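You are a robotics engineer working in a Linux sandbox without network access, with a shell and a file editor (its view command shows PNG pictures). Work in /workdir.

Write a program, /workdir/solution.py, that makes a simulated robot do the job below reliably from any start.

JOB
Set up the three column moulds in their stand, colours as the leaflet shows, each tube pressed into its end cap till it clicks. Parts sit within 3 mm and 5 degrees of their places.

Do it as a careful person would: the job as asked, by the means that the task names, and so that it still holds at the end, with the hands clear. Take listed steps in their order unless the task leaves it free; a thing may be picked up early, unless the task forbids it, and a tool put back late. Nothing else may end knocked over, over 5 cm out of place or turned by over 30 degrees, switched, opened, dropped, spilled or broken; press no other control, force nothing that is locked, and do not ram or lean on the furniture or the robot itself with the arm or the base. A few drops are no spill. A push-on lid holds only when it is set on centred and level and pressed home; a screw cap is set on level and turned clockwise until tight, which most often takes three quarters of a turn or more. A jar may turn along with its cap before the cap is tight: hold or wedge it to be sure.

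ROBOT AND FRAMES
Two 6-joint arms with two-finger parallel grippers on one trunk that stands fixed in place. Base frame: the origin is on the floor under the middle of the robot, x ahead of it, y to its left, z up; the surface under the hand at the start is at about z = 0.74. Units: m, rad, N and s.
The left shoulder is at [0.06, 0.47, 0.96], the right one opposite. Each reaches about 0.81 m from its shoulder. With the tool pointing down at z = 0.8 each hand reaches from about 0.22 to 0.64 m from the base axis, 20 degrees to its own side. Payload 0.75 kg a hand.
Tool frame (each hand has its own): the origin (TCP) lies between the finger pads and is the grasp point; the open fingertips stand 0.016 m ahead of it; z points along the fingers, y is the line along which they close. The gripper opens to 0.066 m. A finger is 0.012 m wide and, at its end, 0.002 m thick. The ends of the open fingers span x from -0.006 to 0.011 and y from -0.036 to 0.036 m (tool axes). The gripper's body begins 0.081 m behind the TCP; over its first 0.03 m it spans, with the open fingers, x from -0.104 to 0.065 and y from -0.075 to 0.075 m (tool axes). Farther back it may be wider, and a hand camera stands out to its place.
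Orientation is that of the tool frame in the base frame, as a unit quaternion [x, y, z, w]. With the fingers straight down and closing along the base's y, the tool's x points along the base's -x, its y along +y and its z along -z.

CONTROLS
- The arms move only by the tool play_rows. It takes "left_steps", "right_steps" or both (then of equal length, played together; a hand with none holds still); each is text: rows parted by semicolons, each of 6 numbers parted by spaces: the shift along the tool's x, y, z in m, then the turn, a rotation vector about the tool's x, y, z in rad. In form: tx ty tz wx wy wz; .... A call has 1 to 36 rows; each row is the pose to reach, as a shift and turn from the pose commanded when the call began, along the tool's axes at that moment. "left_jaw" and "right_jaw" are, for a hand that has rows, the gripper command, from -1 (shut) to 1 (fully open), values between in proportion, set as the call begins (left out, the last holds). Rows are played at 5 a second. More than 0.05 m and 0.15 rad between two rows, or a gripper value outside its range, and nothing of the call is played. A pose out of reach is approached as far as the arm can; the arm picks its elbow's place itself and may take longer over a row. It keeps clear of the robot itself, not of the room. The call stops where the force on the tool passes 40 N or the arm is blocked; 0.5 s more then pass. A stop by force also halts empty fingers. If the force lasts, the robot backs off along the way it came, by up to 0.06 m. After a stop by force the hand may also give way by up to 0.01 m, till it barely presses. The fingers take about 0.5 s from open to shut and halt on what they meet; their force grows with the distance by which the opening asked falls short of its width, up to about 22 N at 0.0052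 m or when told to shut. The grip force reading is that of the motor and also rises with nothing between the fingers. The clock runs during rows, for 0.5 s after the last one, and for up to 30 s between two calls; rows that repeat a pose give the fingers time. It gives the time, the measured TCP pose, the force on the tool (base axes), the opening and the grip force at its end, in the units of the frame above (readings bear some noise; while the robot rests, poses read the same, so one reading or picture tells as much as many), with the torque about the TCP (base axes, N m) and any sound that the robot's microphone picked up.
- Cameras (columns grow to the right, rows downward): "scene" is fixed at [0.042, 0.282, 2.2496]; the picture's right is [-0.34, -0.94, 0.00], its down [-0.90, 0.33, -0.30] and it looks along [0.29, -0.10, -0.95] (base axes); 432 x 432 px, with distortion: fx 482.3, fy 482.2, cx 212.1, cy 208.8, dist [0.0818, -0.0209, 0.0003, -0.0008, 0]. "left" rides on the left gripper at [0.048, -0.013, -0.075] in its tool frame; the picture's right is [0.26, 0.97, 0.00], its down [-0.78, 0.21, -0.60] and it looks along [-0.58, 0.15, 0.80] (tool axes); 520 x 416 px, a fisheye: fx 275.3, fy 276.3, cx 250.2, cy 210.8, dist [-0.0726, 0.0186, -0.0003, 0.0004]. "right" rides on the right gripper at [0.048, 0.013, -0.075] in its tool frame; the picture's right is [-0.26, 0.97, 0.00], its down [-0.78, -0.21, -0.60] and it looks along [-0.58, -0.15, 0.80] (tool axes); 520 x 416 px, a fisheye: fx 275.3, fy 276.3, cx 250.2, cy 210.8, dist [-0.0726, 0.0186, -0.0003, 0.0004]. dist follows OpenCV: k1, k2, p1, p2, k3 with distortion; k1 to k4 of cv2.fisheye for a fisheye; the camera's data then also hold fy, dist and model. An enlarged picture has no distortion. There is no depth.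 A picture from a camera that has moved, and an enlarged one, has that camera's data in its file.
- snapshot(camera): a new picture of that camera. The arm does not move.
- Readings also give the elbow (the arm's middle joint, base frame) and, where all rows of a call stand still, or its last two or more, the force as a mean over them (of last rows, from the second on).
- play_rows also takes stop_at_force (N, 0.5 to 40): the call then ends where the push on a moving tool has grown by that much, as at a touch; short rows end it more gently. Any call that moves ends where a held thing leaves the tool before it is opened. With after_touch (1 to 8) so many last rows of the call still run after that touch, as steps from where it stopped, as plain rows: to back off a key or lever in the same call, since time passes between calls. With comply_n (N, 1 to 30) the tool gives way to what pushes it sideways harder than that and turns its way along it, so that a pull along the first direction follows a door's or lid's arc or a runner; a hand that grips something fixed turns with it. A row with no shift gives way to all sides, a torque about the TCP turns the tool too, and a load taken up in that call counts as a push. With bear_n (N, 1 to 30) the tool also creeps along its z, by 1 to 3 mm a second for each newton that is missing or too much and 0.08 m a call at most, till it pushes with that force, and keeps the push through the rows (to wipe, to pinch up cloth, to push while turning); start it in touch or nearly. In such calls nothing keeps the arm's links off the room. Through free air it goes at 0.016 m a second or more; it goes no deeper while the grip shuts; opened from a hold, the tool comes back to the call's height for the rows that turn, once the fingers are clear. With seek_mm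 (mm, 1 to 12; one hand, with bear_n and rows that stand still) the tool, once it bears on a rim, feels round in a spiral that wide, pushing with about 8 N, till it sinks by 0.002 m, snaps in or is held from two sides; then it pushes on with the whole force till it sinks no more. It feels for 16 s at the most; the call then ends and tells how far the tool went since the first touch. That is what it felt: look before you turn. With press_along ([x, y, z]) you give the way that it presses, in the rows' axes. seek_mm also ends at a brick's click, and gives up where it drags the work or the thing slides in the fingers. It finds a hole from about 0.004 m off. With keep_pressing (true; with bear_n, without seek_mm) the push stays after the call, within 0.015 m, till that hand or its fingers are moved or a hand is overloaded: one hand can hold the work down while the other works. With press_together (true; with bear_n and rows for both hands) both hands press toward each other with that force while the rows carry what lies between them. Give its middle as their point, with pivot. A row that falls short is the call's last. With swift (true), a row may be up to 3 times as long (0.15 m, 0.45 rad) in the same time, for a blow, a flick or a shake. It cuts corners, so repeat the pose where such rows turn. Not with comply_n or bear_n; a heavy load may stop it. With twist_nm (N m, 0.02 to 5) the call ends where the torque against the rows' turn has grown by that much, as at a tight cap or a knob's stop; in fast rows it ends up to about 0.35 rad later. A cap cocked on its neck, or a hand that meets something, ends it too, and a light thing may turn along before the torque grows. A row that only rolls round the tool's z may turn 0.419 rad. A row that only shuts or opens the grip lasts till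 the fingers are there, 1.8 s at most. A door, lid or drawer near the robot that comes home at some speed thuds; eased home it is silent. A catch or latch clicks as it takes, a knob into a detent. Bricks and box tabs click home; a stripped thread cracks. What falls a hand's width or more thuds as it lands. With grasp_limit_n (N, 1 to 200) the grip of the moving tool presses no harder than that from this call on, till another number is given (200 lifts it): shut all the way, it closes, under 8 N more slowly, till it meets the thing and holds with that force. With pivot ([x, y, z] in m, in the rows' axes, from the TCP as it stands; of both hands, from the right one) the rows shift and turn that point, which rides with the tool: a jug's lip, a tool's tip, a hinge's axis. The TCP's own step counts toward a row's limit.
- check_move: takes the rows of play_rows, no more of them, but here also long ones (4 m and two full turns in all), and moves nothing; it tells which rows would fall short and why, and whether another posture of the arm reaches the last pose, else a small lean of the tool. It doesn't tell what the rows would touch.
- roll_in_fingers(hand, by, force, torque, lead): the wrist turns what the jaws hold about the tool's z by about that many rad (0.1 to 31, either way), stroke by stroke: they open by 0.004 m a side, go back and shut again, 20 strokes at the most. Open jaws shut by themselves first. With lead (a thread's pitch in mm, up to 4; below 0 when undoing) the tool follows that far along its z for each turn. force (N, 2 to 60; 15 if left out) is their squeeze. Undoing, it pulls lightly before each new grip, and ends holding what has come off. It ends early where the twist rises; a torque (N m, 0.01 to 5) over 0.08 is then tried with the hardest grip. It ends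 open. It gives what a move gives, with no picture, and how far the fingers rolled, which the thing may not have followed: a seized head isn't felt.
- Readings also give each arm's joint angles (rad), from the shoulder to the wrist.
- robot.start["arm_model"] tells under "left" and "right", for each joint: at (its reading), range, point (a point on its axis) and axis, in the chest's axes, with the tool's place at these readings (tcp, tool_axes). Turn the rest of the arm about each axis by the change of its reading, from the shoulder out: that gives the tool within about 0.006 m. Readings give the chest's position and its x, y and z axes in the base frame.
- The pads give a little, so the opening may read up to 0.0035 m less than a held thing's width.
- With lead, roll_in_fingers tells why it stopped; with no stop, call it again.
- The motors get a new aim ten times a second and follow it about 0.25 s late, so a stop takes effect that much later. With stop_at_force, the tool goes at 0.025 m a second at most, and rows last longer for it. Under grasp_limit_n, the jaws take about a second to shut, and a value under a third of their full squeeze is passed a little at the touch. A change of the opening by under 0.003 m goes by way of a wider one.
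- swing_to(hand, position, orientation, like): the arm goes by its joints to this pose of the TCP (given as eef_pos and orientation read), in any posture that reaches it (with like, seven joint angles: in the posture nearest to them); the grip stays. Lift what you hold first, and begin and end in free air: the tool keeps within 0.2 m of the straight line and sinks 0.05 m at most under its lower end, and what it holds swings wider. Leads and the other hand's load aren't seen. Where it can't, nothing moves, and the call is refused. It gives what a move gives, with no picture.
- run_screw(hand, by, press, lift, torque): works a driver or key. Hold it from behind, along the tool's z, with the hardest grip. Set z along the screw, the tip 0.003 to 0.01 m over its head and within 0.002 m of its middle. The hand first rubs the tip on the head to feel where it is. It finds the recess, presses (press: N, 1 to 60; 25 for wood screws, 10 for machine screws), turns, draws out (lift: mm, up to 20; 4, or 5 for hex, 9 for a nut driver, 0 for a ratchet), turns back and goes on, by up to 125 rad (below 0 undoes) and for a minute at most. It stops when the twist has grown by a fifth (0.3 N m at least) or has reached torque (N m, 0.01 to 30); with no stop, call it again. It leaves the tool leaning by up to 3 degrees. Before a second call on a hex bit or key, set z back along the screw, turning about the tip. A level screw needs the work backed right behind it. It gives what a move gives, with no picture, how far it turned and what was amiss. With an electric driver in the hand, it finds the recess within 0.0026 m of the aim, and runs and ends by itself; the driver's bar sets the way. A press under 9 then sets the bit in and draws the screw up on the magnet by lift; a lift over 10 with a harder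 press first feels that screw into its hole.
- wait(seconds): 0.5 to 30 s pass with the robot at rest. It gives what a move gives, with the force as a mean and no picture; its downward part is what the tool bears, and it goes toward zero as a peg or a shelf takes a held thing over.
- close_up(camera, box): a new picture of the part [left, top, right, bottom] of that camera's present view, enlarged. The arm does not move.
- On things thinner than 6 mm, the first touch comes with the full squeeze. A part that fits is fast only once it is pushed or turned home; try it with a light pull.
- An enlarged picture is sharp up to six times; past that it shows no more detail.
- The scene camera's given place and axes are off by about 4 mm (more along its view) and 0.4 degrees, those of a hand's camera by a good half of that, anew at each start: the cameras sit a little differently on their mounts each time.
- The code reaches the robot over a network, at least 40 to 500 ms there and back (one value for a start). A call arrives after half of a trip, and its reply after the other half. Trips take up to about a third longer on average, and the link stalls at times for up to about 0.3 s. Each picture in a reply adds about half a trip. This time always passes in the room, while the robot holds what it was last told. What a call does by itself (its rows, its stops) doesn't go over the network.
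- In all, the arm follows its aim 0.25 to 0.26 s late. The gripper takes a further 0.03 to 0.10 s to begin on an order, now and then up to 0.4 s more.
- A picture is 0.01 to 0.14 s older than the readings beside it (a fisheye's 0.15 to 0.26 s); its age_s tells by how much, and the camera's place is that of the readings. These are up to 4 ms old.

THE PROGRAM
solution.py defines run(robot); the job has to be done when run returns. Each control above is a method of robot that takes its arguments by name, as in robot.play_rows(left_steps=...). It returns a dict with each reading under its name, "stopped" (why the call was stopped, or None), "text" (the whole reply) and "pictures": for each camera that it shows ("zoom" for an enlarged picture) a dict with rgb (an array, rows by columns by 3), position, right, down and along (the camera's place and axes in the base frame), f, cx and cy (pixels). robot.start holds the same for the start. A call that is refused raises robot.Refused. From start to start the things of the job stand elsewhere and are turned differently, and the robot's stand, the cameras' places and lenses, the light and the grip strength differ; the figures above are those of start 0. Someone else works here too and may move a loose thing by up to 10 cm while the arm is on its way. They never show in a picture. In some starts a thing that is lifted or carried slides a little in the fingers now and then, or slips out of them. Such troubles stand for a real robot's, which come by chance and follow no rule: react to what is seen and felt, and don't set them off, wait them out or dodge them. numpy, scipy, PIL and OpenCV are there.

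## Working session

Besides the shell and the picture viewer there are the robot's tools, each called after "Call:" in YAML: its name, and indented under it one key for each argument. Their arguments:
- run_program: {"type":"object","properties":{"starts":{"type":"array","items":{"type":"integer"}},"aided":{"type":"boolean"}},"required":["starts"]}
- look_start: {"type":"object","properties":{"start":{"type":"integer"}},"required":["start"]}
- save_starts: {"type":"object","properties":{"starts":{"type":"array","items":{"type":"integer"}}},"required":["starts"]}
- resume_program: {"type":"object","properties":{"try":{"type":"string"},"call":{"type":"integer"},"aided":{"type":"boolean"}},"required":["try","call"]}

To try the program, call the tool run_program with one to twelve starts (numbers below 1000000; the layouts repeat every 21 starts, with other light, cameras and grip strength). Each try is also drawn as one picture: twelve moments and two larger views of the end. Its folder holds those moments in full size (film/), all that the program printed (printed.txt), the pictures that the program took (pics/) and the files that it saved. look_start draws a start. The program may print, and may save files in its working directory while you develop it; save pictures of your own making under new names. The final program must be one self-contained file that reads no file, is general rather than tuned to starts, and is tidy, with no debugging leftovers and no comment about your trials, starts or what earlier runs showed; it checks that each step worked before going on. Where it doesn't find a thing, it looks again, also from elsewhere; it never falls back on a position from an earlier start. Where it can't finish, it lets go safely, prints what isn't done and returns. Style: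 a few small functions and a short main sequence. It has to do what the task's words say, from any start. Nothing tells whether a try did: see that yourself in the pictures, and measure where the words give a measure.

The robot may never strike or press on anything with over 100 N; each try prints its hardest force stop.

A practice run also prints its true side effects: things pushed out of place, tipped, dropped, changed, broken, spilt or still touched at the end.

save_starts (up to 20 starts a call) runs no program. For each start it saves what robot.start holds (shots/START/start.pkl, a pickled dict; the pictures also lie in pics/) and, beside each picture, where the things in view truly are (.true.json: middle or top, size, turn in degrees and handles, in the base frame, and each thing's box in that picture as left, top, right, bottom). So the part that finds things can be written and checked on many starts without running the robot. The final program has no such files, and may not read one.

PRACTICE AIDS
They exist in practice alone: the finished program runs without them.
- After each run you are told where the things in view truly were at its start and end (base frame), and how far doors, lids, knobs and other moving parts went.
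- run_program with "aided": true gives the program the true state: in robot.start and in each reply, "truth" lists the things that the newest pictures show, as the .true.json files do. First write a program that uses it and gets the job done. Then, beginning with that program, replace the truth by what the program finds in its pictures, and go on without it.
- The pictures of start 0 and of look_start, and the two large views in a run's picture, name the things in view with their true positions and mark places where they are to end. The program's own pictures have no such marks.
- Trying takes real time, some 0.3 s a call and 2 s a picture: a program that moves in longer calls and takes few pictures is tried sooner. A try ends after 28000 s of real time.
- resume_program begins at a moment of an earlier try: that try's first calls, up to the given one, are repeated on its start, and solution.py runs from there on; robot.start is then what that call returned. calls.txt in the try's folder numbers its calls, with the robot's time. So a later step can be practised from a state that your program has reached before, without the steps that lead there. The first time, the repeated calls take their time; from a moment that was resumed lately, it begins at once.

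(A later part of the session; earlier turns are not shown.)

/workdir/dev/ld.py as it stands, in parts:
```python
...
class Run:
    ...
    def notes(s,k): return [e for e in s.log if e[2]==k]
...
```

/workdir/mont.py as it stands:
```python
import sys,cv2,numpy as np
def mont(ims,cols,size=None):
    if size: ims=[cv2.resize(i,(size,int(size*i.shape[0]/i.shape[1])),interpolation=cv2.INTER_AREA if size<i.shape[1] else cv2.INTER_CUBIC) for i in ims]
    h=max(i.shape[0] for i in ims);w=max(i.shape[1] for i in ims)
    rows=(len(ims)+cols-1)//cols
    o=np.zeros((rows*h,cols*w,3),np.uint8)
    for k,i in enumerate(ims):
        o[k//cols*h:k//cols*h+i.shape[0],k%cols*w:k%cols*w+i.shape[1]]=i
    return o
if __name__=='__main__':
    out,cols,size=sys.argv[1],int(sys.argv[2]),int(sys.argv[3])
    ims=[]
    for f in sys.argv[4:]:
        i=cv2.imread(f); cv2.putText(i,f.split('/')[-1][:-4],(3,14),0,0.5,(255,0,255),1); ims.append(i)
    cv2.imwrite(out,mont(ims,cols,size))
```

Call:
run_program:
  starts: [1054,1149,1044,1073,1080,1006,1169,1055]

```text
start 1054: the program ran to its end; ended at 1692 s after 580 calls; force stops 0; side effects: none; picture: runs/033_start1054/film.png
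truly, at the start (base frame, m): yoke middle [0.397, 0.02, 0.765], turned -90.0 degrees; end cap middle [0.397, 0.235, 0.761], turned -90.0 degrees; pull-through rod middle [0.577, -0.378, 0.824], turned -94.0 degrees; rod guide middle [0.494, -0.201, 0.759], turned 147.0 degrees; end cap middle [0.397, 0.321, 0.761], turned -90.0 degrees; pull-through rod middle [0.303, -0.334, 0.815], turned 157.0 degrees; rod guide middle [0.368, -0.469, 0.75], turned -103.0 degrees; end cap middle [0.422, 0.45, 0.76], turned -81.0 degrees; pull-through rod middle [0.497, -0.327, 0.824], turned -13.0 degrees; rod guide middle [0.345, -0.187, 0.759], turned -117.0 degrees; mould tube middle [0.542, 0.235, 0.804], turned 90.0 degrees; mould tube middle [0.542, 0.321, 0.804], turned 90.0 degrees; mould tube middle [0.586, 0.523, 0.766], turned 6.0 degrees; column mould board middle [0.482, 0.02, 0.749], turned -90.0 degrees; column stand middle [0.552, 0.02, 0.793], turned -90.0 degrees
truly, at the end (base frame, m): yoke middle [0.553, 0.019, 0.823], turned -90.0 degrees; end cap middle [0.554, -0.051, 0.771], turned 146.0 degrees; pull-through rod middle [0.555, 0.092, 0.838], turned -152.0 degrees; rod guide middle [0.555, 0.092, 0.876], turned 177.0 degrees; end cap middle [0.554, 0.02, 0.771], turned 154.0 degrees; pull-through rod middle [0.555, 0.019, 0.838], turned 58.0 degrees; rod guide middle [0.554, 0.019, 0.876], turned 168.0 degrees; end cap middle [0.554, 0.091, 0.771], turned -171.0 degrees; pull-through rod middle [0.554, -0.052, 0.838], turned 56.0 degrees; rod guide middle [0.554, -0.051, 0.876], turned 54.0 degrees; mould tube middle [0.554, -0.051, 0.818], turned -11.0 degrees; mould tube middle [0.554, 0.02, 0.818], turned 3.0 degrees; mould tube middle [0.554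, 0.091, 0.818], turned 6.0 degrees

start 1149: the program ran to its end; ended at 2504 s after 714 calls; force stops 0; side effects: none; picture: runs/033_start1149/film.png
truly, at the start (base frame, m): yoke middle [0.297, 0.07, 0.765], turned -90.0 degrees; end cap middle [0.297, 0.285, 0.761], turned -90.0 degrees; pull-through rod middle [0.298, -0.317, 0.824], turned -97.0 degrees; rod guide middle [0.502, -0.224, 0.759], turned -14.0 degrees; end cap middle [0.297, 0.371, 0.761], turned -90.0 degrees; pull-through rod middle [0.294, -0.237, 0.824], turned -137.0 degrees; rod guide middle [0.535, -0.34, 0.757], turned -62.0 degrees; end cap middle [0.364, 0.561, 0.752], turned -93.0 degrees; pull-through rod middle [0.198, -0.176, 0.815], turned 90.0 degrees; rod guide middle [0.406, -0.454, 0.75], turned -119.0 degrees; mould tube middle [0.442, 0.285, 0.804], turned 90.0 degrees; mould tube middle [0.442, 0.371, 0.804], turned 90.0 degrees; mould tube middle [0.599, 0.471, 0.766], turned -85.0 degrees; column mould board middle [0.382, 0.07, 0.749], turned -90.0 degrees; column stand middle [0.452, 0.07, 0.793], turned -90.0 degrees
truly, at the end (base frame, m): yoke middle [0.451, 0.071, 0.823], turned -90.0 degrees; end cap middle [0.452, -0.001, 0.771], turned 79.0 degrees; pull-through rod middle [0.452, 0.143, 0.838], turned 169.0 degrees; rod guide middle [0.452, 0.142, 0.876], turned 36.0 degrees; end cap middle [0.451, 0.071, 0.771], turned 45.0 degrees; pull-through rod middle [0.452, 0.072, 0.838], turned 121.0 degrees; rod guide middle [0.451, 0.071, 0.876], turned 50.0 degrees; end cap middle [0.452, 0.143, 0.771], turned 152.0 degrees; pull-through rod middle [0.452, 0.0, 0.838], turned 140.0 degrees; rod guide middle [0.452, -0.001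, 0.876], turned 162.0 degrees; mould tube middle [0.452, -0.001, 0.818], turned 100.0 degrees; mould tube middle [0.451, 0.071, 0.818], turned 45.0 degrees; mould tube middle [0.452, 0.143, 0.818], turned -170.0 degrees

start 1044: the program ran to its end; ended at 1267 s after 474 calls; force stops 0; side effects: none; picture: runs/033_start1044/film.png
truly, at the start (base frame, m): yoke middle [0.297, 0.07, 0.765], turned -90.0 degrees; end cap middle [0.297, 0.285, 0.761], turned -90.0 degrees; pull-through rod middle [0.298, -0.317, 0.824], turned -97.0 degrees; rod guide middle [0.502, -0.224, 0.759], turned -14.0 degrees; end cap middle [0.297, 0.371, 0.761], turned -90.0 degrees; pull-through rod middle [0.294, -0.237, 0.824], turned -137.0 degrees; rod guide middle [0.536, -0.34, 0.757], turned -62.0 degrees; end cap middle [0.364, 0.561, 0.752], turned -93.0 degrees; pull-through rod middle [0.198, -0.176, 0.815], turned 90.0 degrees; rod guide middle [0.406, -0.454, 0.75], turned -119.0 degrees; mould tube middle [0.442, 0.285, 0.804], turned 90.0 degrees; mould tube middle [0.442, 0.371, 0.804], turned 90.0 degrees; mould tube middle [0.599, 0.471, 0.766], turned -85.0 degrees; column mould board middle [0.382, 0.07, 0.749], turned -90.0 degrees; column stand middle [0.452, 0.07, 0.793], turned -90.0 degrees; leaflet middle [0.686, 0.084, 0.873], turned -83.0 degrees
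truly, at the end (base frame, m): yoke middle [0.451, 0.071, 0.823], turned -90.0 degrees; end cap middle [0.451, 0.0, 0.771], turned 78.0 degrees; pull-through rod middle [0.451, 0.145, 0.838], turned 173.0 degrees; rod guide middle [0.451, 0.144, 0.876], turned 33.0 degrees; end cap middle [0.451, 0.071, 0.771], turned 43.0 degrees; pull-through rod middle [0.451, 0.072, 0.838], turned 147.0 degrees; rod guide middle [0.451, 0.072, 0.876], turned 50.0 degrees; end cap middle [0.451, 0.143, 0.771], turned 141.0 degrees; pull-through rod middle [0.451, 0.001, 0.838], turned 141.0 degrees; rod guide middle [0.451, 0.0, 0.876], turned 151.0 degrees; mould tube middle [0.451, 0.0, 0.818], turned 100.0 degrees; mould tube middle [0.451, 0.071, 0.818], turned 39.0 degrees; mould tube middle [0.451, 0.144, 0.818], turned -175.0 degrees

start 1073: the program ran to its end; ended at 1348 s after 503 calls; force stops 0; side effects: none; picture: runs/033_start1073/film.png
truly, at the start (base frame, m): yoke middle [0.347, 0.12, 0.765], turned -90.0 degrees; end cap middle [0.347, 0.335, 0.761], turned -90.0 degrees; pull-through rod middle [0.555, -0.146, 0.824], turned -37.0 degrees; rod guide middle [0.341, -0.095, 0.759], turned 129.0 degrees; end cap middle [0.347, 0.421, 0.761], turned -90.0 degrees; pull-through rod middle [0.442, -0.269, 0.824], turned 57.0 degrees; rod guide middle [0.31, -0.28, 0.759], turned 64.0 degrees; end cap middle [0.378, 0.562, 0.758], turned 89.0 degrees; pull-through rod middle [0.569, -0.371, 0.815], turned -101.0 degrees; rod guide middle [0.416, -0.368, 0.75], turned 128.0 degrees; mould tube middle [0.492, 0.335, 0.804], turned 90.0 degrees; mould tube middle [0.492, 0.421, 0.804], turned 90.0 degrees; mould tube middle [0.512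, 0.62, 0.766], turned 1.0 degrees; column mould board middle [0.432, 0.12, 0.749], turned -90.0 degrees; column stand middle [0.502, 0.12, 0.793], turned -90.0 degrees
truly, at the end (base frame, m): yoke middle [0.501, 0.121, 0.823], turned -90.0 degrees; end cap middle [0.501, 0.048, 0.771], turned 82.0 degrees; pull-through rod middle [0.499, 0.192, 0.838], turned 20.0 degrees; rod guide middle [0.5, 0.192, 0.876], turned 159.0 degrees; end cap middle [0.502, 0.12, 0.771], turned -62.0 degrees; pull-through rod middle [0.502, 0.121, 0.838], turned 158.0 degrees; rod guide middle [0.501, 0.12, 0.876], turned 165.0 degrees; end cap middle [0.5, 0.192, 0.771], turned -111.0 degrees; pull-through rod middle [0.501, 0.047, 0.838], turned 13.0 degrees; rod guide middle [0.501, 0.048, 0.876], turned -91.0 degrees; mould tube middle [0.501, 0.048, 0.818], turned 34.0 degrees; mould tube middle [0.502, 0.12, 0.818], turned 32.0 degrees; mould tube middle [0.5, 0.192, 0.818], turned 106.0 degrees

start 1080: the program ran to its end; ended at 1704 s after 528 calls; force stops 0; side effects: none; picture: runs/033_start1080/film.png
truly, at the start (base frame, m): yoke middle [0.397, 0.02, 0.765], turned -90.0 degrees; end cap middle [0.397, 0.235, 0.761], turned -90.0 degrees; pull-through rod middle [0.359, -0.456, 0.815], turned 44.0 degrees; rod guide middle [0.577, -0.246, 0.759], turned -176.0 degrees; end cap middle [0.397, 0.321, 0.761], turned -90.0 degrees; pull-through rod middle [0.587, -0.486, 0.815], turned 161.0 degrees; rod guide middle [0.571, -0.337, 0.759], turned 15.0 degrees; end cap middle [0.409, 0.513, 0.752], turned 137.0 degrees; pull-through rod middle [0.557, -0.177, 0.824], turned -87.0 degrees; rod guide middle [0.316, -0.245, 0.755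], turned 72.0 degrees; mould tube middle [0.542, 0.235, 0.804], turned 90.0 degrees; mould tube middle [0.542, 0.321, 0.804], turned 90.0 degrees; mould tube middle [0.509, 0.504, 0.795], turned 135.0 degrees; column mould board middle [0.482, 0.02, 0.749], turned -90.0 degrees; column stand middle [0.552, 0.02, 0.793], turned -90.0 degrees
truly, at the end (base frame, m): yoke middle [0.552, 0.02, 0.823], turned -90.0 degrees; end cap middle [0.552, -0.052, 0.771], turned -165.0 degrees; pull-through rod middle [0.551, 0.093, 0.838], turned 158.0 degrees; rod guide middle [0.552, 0.093, 0.876], turned -125.0 degrees; end cap middle [0.551, 0.02, 0.771], turned -32.0 degrees; pull-through rod middle [0.551, 0.021, 0.838], turned -16.0 degrees; rod guide middle [0.551, 0.02, 0.876], turned -15.0 degrees; end cap middle [0.552, 0.093, 0.771], turned -121.0 degrees; pull-through rod middle [0.552, -0.051, 0.838], turned -47.0 degrees; rod guide middle [0.551, -0.051, 0.876], turned -38.0 degrees; mould tube middle [0.552, -0.052, 0.818], turned -10.0 degrees; mould tube middle [0.551, 0.02, 0.818], turned 121.0 degrees; mould tube middle [0.552, 0.093, 0.818], turned 126.0 degrees
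Trying again: the teal rod has left the fingers.

start 1006: the program ran to its end; ended at 1204 s after 494 calls; force stops 0; side effects: none; picture: runs/033_start1006/film.png
truly, at the start (base frame, m): yoke middle [0.447, 0.02, 0.765], turned -90.0 degrees; end cap middle [0.447, 0.235, 0.761], turned -90.0 degrees; pull-through rod middle [0.759, -0.445, 0.815], turned 94.0 degrees; rod guide middle [0.423, -0.245, 0.759], turned -3.0 degrees; end cap middle [0.447, 0.321, 0.761], turned -90.0 degrees; pull-through rod middle [0.651, -0.197, 0.824], turned -21.0 degrees; rod guide middle [0.36, -0.367, 0.754], turned 94.0 degrees; end cap middle [0.447, 0.52, 0.752], turned 103.0 degrees; pull-through rod middle [0.53, -0.399, 0.824], turned -89.0 degrees; rod guide middle [0.545, -0.299, 0.759], turned 67.0 degrees; mould tube middle [0.592, 0.235, 0.804], turned 90.0 degrees; mould tube middle [0.569, 0.395, 0.804], turned 2.0 degrees; mould tube middle [0.6, 0.482, 0.795], turned 48.0 degrees; column mould board middle [0.532, 0.02, 0.749], turned -90.0 degrees; column stand middle [0.602, 0.02, 0.793], turned -90.0 degrees
truly, at the end (base frame, m): yoke middle [0.603, 0.02, 0.823], turned -90.0 degrees; end cap middle [0.603, -0.052, 0.771], turned -71.0 degrees; pull-through rod middle [0.602, 0.094, 0.838], turned 83.0 degrees; rod guide middle [0.602, 0.094, 0.876], turned 7.0 degrees; end cap middle [0.603, 0.021, 0.771], turned 151.0 degrees; pull-through rod middle [0.603, 0.022, 0.838], turned 27.0 degrees; rod guide middle [0.604, 0.021, 0.876], turned 74.0 degrees; end cap middle [0.602, 0.093, 0.771], turned -156.0 degrees; pull-through rod middle [0.603, -0.052, 0.838], turned 11.0 degrees; rod guide middle [0.604, -0.052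, 0.876], turned 177.0 degrees; mould tube middle [0.603, -0.052, 0.818], turned 31.0 degrees; mould tube middle [0.603, 0.021, 0.818], turned -119.0 degrees; mould tube middle [0.602, 0.093, 0.818], turned -51.0 degrees

start 1169: the program ran to its end; ended at 1498 s after 567 calls; force stops 0; side effects: none; picture: runs/033_start1169/film.png
truly, at the start (base frame, m): yoke middle [0.397, 0.07, 0.765], turned -90.0 degrees; end cap middle [0.397, 0.285, 0.761], turned -90.0 degrees; pull-through rod middle [0.623, -0.173, 0.824], turned 77.0 degrees; rod guide middle [0.451, -0.261, 0.759], turned 34.0 degrees; end cap middle [0.42, 0.396, 0.761], turned 160.0 degrees; pull-through rod middle [0.555, -0.209, 0.824], turned 115.0 degrees; rod guide middle [0.404, -0.408, 0.75], turned 32.0 degrees; end cap middle [0.394, 0.482, 0.761], turned -178.0 degrees; pull-through rod middle [0.684, -0.447, 0.752], turned 180.0 degrees; rod guide middle [0.336, -0.159, 0.759], turned -170.0 degrees; mould tube middle [0.542, 0.285, 0.804], turned 90.0 degrees; mould tube middle [0.542, 0.371, 0.804], turned 90.0 degrees; mould tube middle [0.533, 0.558, 0.795], turned -20.0 degrees; column mould board middle [0.482, 0.07, 0.749], turned -90.0 degrees; column stand middle [0.552, 0.07, 0.793], turned -90.0 degrees
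truly, at the end (base frame, m): yoke middle [0.552, 0.07, 0.823], turned -90.0 degrees; end cap middle [0.553, -0.003, 0.771], turned -32.0 degrees; pull-through rod middle [0.552, 0.141, 0.838], turned 98.0 degrees; rod guide middle [0.552, 0.142, 0.876], turned 95.0 degrees; end cap middle [0.552, 0.069, 0.771], turned -156.0 degrees; pull-through rod middle [0.552, 0.07, 0.838], turned -171.0 degrees; rod guide middle [0.552, 0.069, 0.876], turned -157.0 degrees; end cap middle [0.553, 0.142, 0.771], turned 54.0 degrees; pull-through rod middle [0.552, -0.003, 0.838], turned 149.0 degrees; rod guide middle [0.552, -0.003, 0.876], turned -59.0 degrees; mould tube middle [0.553, -0.003, 0.818], turned -9.0 degrees; mould tube middle [0.552, 0.069, 0.818], turned 91.0 degrees; mould tube middle [0.553, 0.142, 0.818], turned -50.0 degrees

start 1055: the program ran to its end; ended at 1201 s after 489 calls; force stops 0; side effects: none; picture: runs/033_start1055/film.png
truly, at the start (base frame, m): yoke middle [0.397, -0.03, 0.765], turned -90.0 degrees; end cap middle [0.397, 0.185, 0.761], turned -90.0 degrees; pull-through rod middle [0.487, -0.32, 0.824], turned 179.0 degrees; rod guide middle [0.389, -0.336, 0.759], turned -40.0 degrees; end cap middle [0.397, 0.271, 0.761], turned -90.0 degrees; pull-through rod middle [0.586, -0.346, 0.824], turned -77.0 degrees; rod guide middle [0.412, -0.549, 0.75], turned 152.0 degrees; end cap middle [0.528, 0.468, 0.752], turned -23.0 degrees; pull-through rod middle [0.468, -0.444, 0.824], turned 79.0 degrees; rod guide middle [0.397, -0.245, 0.759], turned -90.0 degrees; mould tube middle [0.542, 0.185, 0.804], turned 90.0 degrees; mould tube middle [0.542, 0.271, 0.804], turned 90.0 degrees; mould tube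 middle [0.531, 0.361, 0.804], turned 0.0 degrees; column mould board middle [0.482, -0.03, 0.749], turned -90.0 degrees; column stand middle [0.552, -0.03, 0.793], turned -90.0 degrees; leaflet middle [0.789, -0.096, 0.873], turned -89.0 degrees
truly, at the end (base frame, m): yoke middle [0.552, -0.03, 0.823], turned -90.0 degrees; end cap middle [0.55, -0.102, 0.771], turned -169.0 degrees; rod guide middle [0.553, 0.042, 0.876], turned -146.0 degrees; end cap middle [0.552, -0.03, 0.771], turned 161.0 degrees; pull-through rod middle [0.552, -0.03, 0.838], turned -10.0 degrees; rod guide middle [0.552, -0.03, 0.876], turned 51.0 degrees; end cap middle [0.553, 0.042, 0.771], turned 80.0 degrees; pull-through rod middle [0.55, -0.101, 0.838], turned 147.0 degrees; rod guide middle [0.55, -0.101, 0.876], turned 0.0 degrees; mould tube middle [0.55, -0.102, 0.818], turned 34.0 degrees; mould tube middle [0.552, -0.03, 0.818], turned -10.0 degrees; mould tube middle [0.553, 0.042, 0.818], turned -100.0 degrees
```

```bash
cd /workdir && export OMP_NUM_THREADS=1; grep "PLACED" runs/033_start1055/trace.txt | tail -6 | cut -c1-120; ls runs/033_start1055 runs/033_start1055/film; cd dev; cat s4.py; cat > s10.py <<'E'
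from ld import *
import os
for d in sorted(sum((glob.glob(f'/workdir/runs/{p}_start*') for p in sys.argv[1:]),[])):
    r=Run(os.path.basename(d));o=[];s0=None
    for e in r.notes('call'):
        for t in e[5].get('truth',[]):
            if t['name'].endswith('stand'):
                c=np.array(t['centre'])*1000;s0=c if s0 is None else s0;v=tuple(int(x) for x in np.round(c-s0)[:2])
                if not o or o[-1][1]!=v: o.append((e[0],v))
                last=e[0];T=t
    print(os.path.basename(d),' '.join(f'{n}:{v[0]},{v[1]}' for n,v in o[1:]),'last',last)
print(T)
E
python3 s10.py 019 020
```

```text
#309 z131 786s/1021 PLACED purple rod <-0.3 0.4 0.6|-0.0 -0.0 0.0> None
#335 z141 850s/1090 PLACED teal rod <-0.7 -0.8 1.3|0.0 0.0 -0.0> None
#360 z151 905s/1153 PLACED yellow rod <-1.6 0.9 -0.7|0.0 -0.0 0.0> None
#406 z171 1011s/1295 PLACED purple guide <-0.2 0.6 -1.2|-0.7 -0.4 0.0> None
#447 z189 1098s/1429 PLACED teal guide <0.1 -0.2 -0.1|-0.7 0.1 0.0> None
#485 z205 1180s/1544 PLACED yellow guide <-1.7 0.6 -0.4|0.1 -0.2 0.0> None
runs/033_start1055:
calls.txt
film
film.png
log.pkl
pics
printed.txt
solution.py
start.pkl
trace.txt

runs/033_start1055/film:
00_0s.png
01_37s.png
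02_95s.png
03_141s.png
04_186s.png
05_275s.png
06_354s.png
07_507s.png
08_632s.png
09_786s.png
10_1088s.png
11_1201s.png
"""final offsets of parts relative to the stand, from truth"""
from ld import *
for d in sorted(glob.glob(f'/workdir/runs/{sys.argv[1]}*')):
    r=Run(d.split('/')[-1]);last={};s0=None
    for e in r.notes('call'):
        for t in e[5].get('truth',[]):
            if t['name'].endswith('stand'): s=t;s0=s0 or t
            elif s0:
                p=(np.array(t['centre'])-s0['centre'])*1000;k=round(p[1]/72)
                if abs(p[0])<8 and abs(k)<2 and abs(p[1]-72*k)<8: last[t['name'].split()[-1],-k]=t
    c=np.array(s['centre'])*1000;o=d[-7:]+' stand moved %s'%(c-np.array(s0['centre'])*1000)[:2]
    for k in ('cap','yoke','tube','rod','guide'):
        o+=' '+k
        for j in (-1,0,1):
            if (k,j) not in last: continue
            t=last[k,j];p=np.array(t['centre'])*1000-c;p[1]+=72*j;o+='(%d %d %d t%s)'%(round(p[0]),round(p[1]),round(t['centre'][2]*1000)%100,t['tilt'])
    print(o)
019_start100 119:-1,0 214:0,0 last 493
019_start102  last 496
019_start103 105:0,1 160:0,0 last 632
019_start87 132:0,-1 152:0,0 155:0,-1 last 643
019_start88 122:1,0 147:0,0 150:1,0 182:0,0 259:1,0 395:0,0 396:1,0 398:0,0 467:1,0 last 476
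019_start92 121:0,-1 145:1,-1 last 482
019_start95 441:1,0 last 482
019_start98  last 597
020_start105 117:1,0 last 444
020_start106  last 597
020_start108 316:1,0 last 506
020_start111 171:1,0 176:1,-1 last 513
020_start114  last 475
020_start117  last 520
020_start119  last 510
020_start122  last 444
020_start124 129:1,0 189:0,0 441:1,0 475:0,0 last 592
020_start125  last 442
{'name': 'column stand', 'centre': [0.552, 0.02, 0.793], 'size': [0.31, 0.11, 0.089], 'yaw': -90.0, 'tilt': 0, 'foot_top_z': [0.749, 0.838]}
```

```bash
cd /workdir && wc -l src/*.py && cat build.py && ls runs 2>/dev/null | tail -5; ls
```

```text
  213 src/a_geom.py
  185 src/b_vision.py
  203 src/c_arm.py
  236 src/d_bench.py
  219 src/e_plan.py
  279 src/f_job.py
  109 src/z_dev.py
 1444 total
"""build.py [dev [experiment.py] | final]"""
import sys,glob
mode=sys.argv[1] if len(sys.argv)>1 else 'dev'
s=''.join(open(f).read() for f in sorted(glob.glob('/workdir/src/[a-y]_*.py')))
lib=s+open('/workdir/src/z_dev.py').read()
open('/workdir/dev/lib.py','w').write(lib)
if mode=='final':
    s=''.join(l for l in s.splitlines(True) if not l.rstrip().endswith('#DEV'));assert 'DEV' not in s
else: s=lib+''.join(open(f).read() for f in sys.argv[2:])
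compile(s,'solution.py','exec');open('/workdir/solution.py','w').write(s);print(len(s.splitlines()),'lines')
033_start1055
033_start1073
033_start1080
033_start1149
033_start1169
build.py
dev
mont.py
pics
runs
shots
show.py
solution.py
src
start0
summ.py
tr.sh
```

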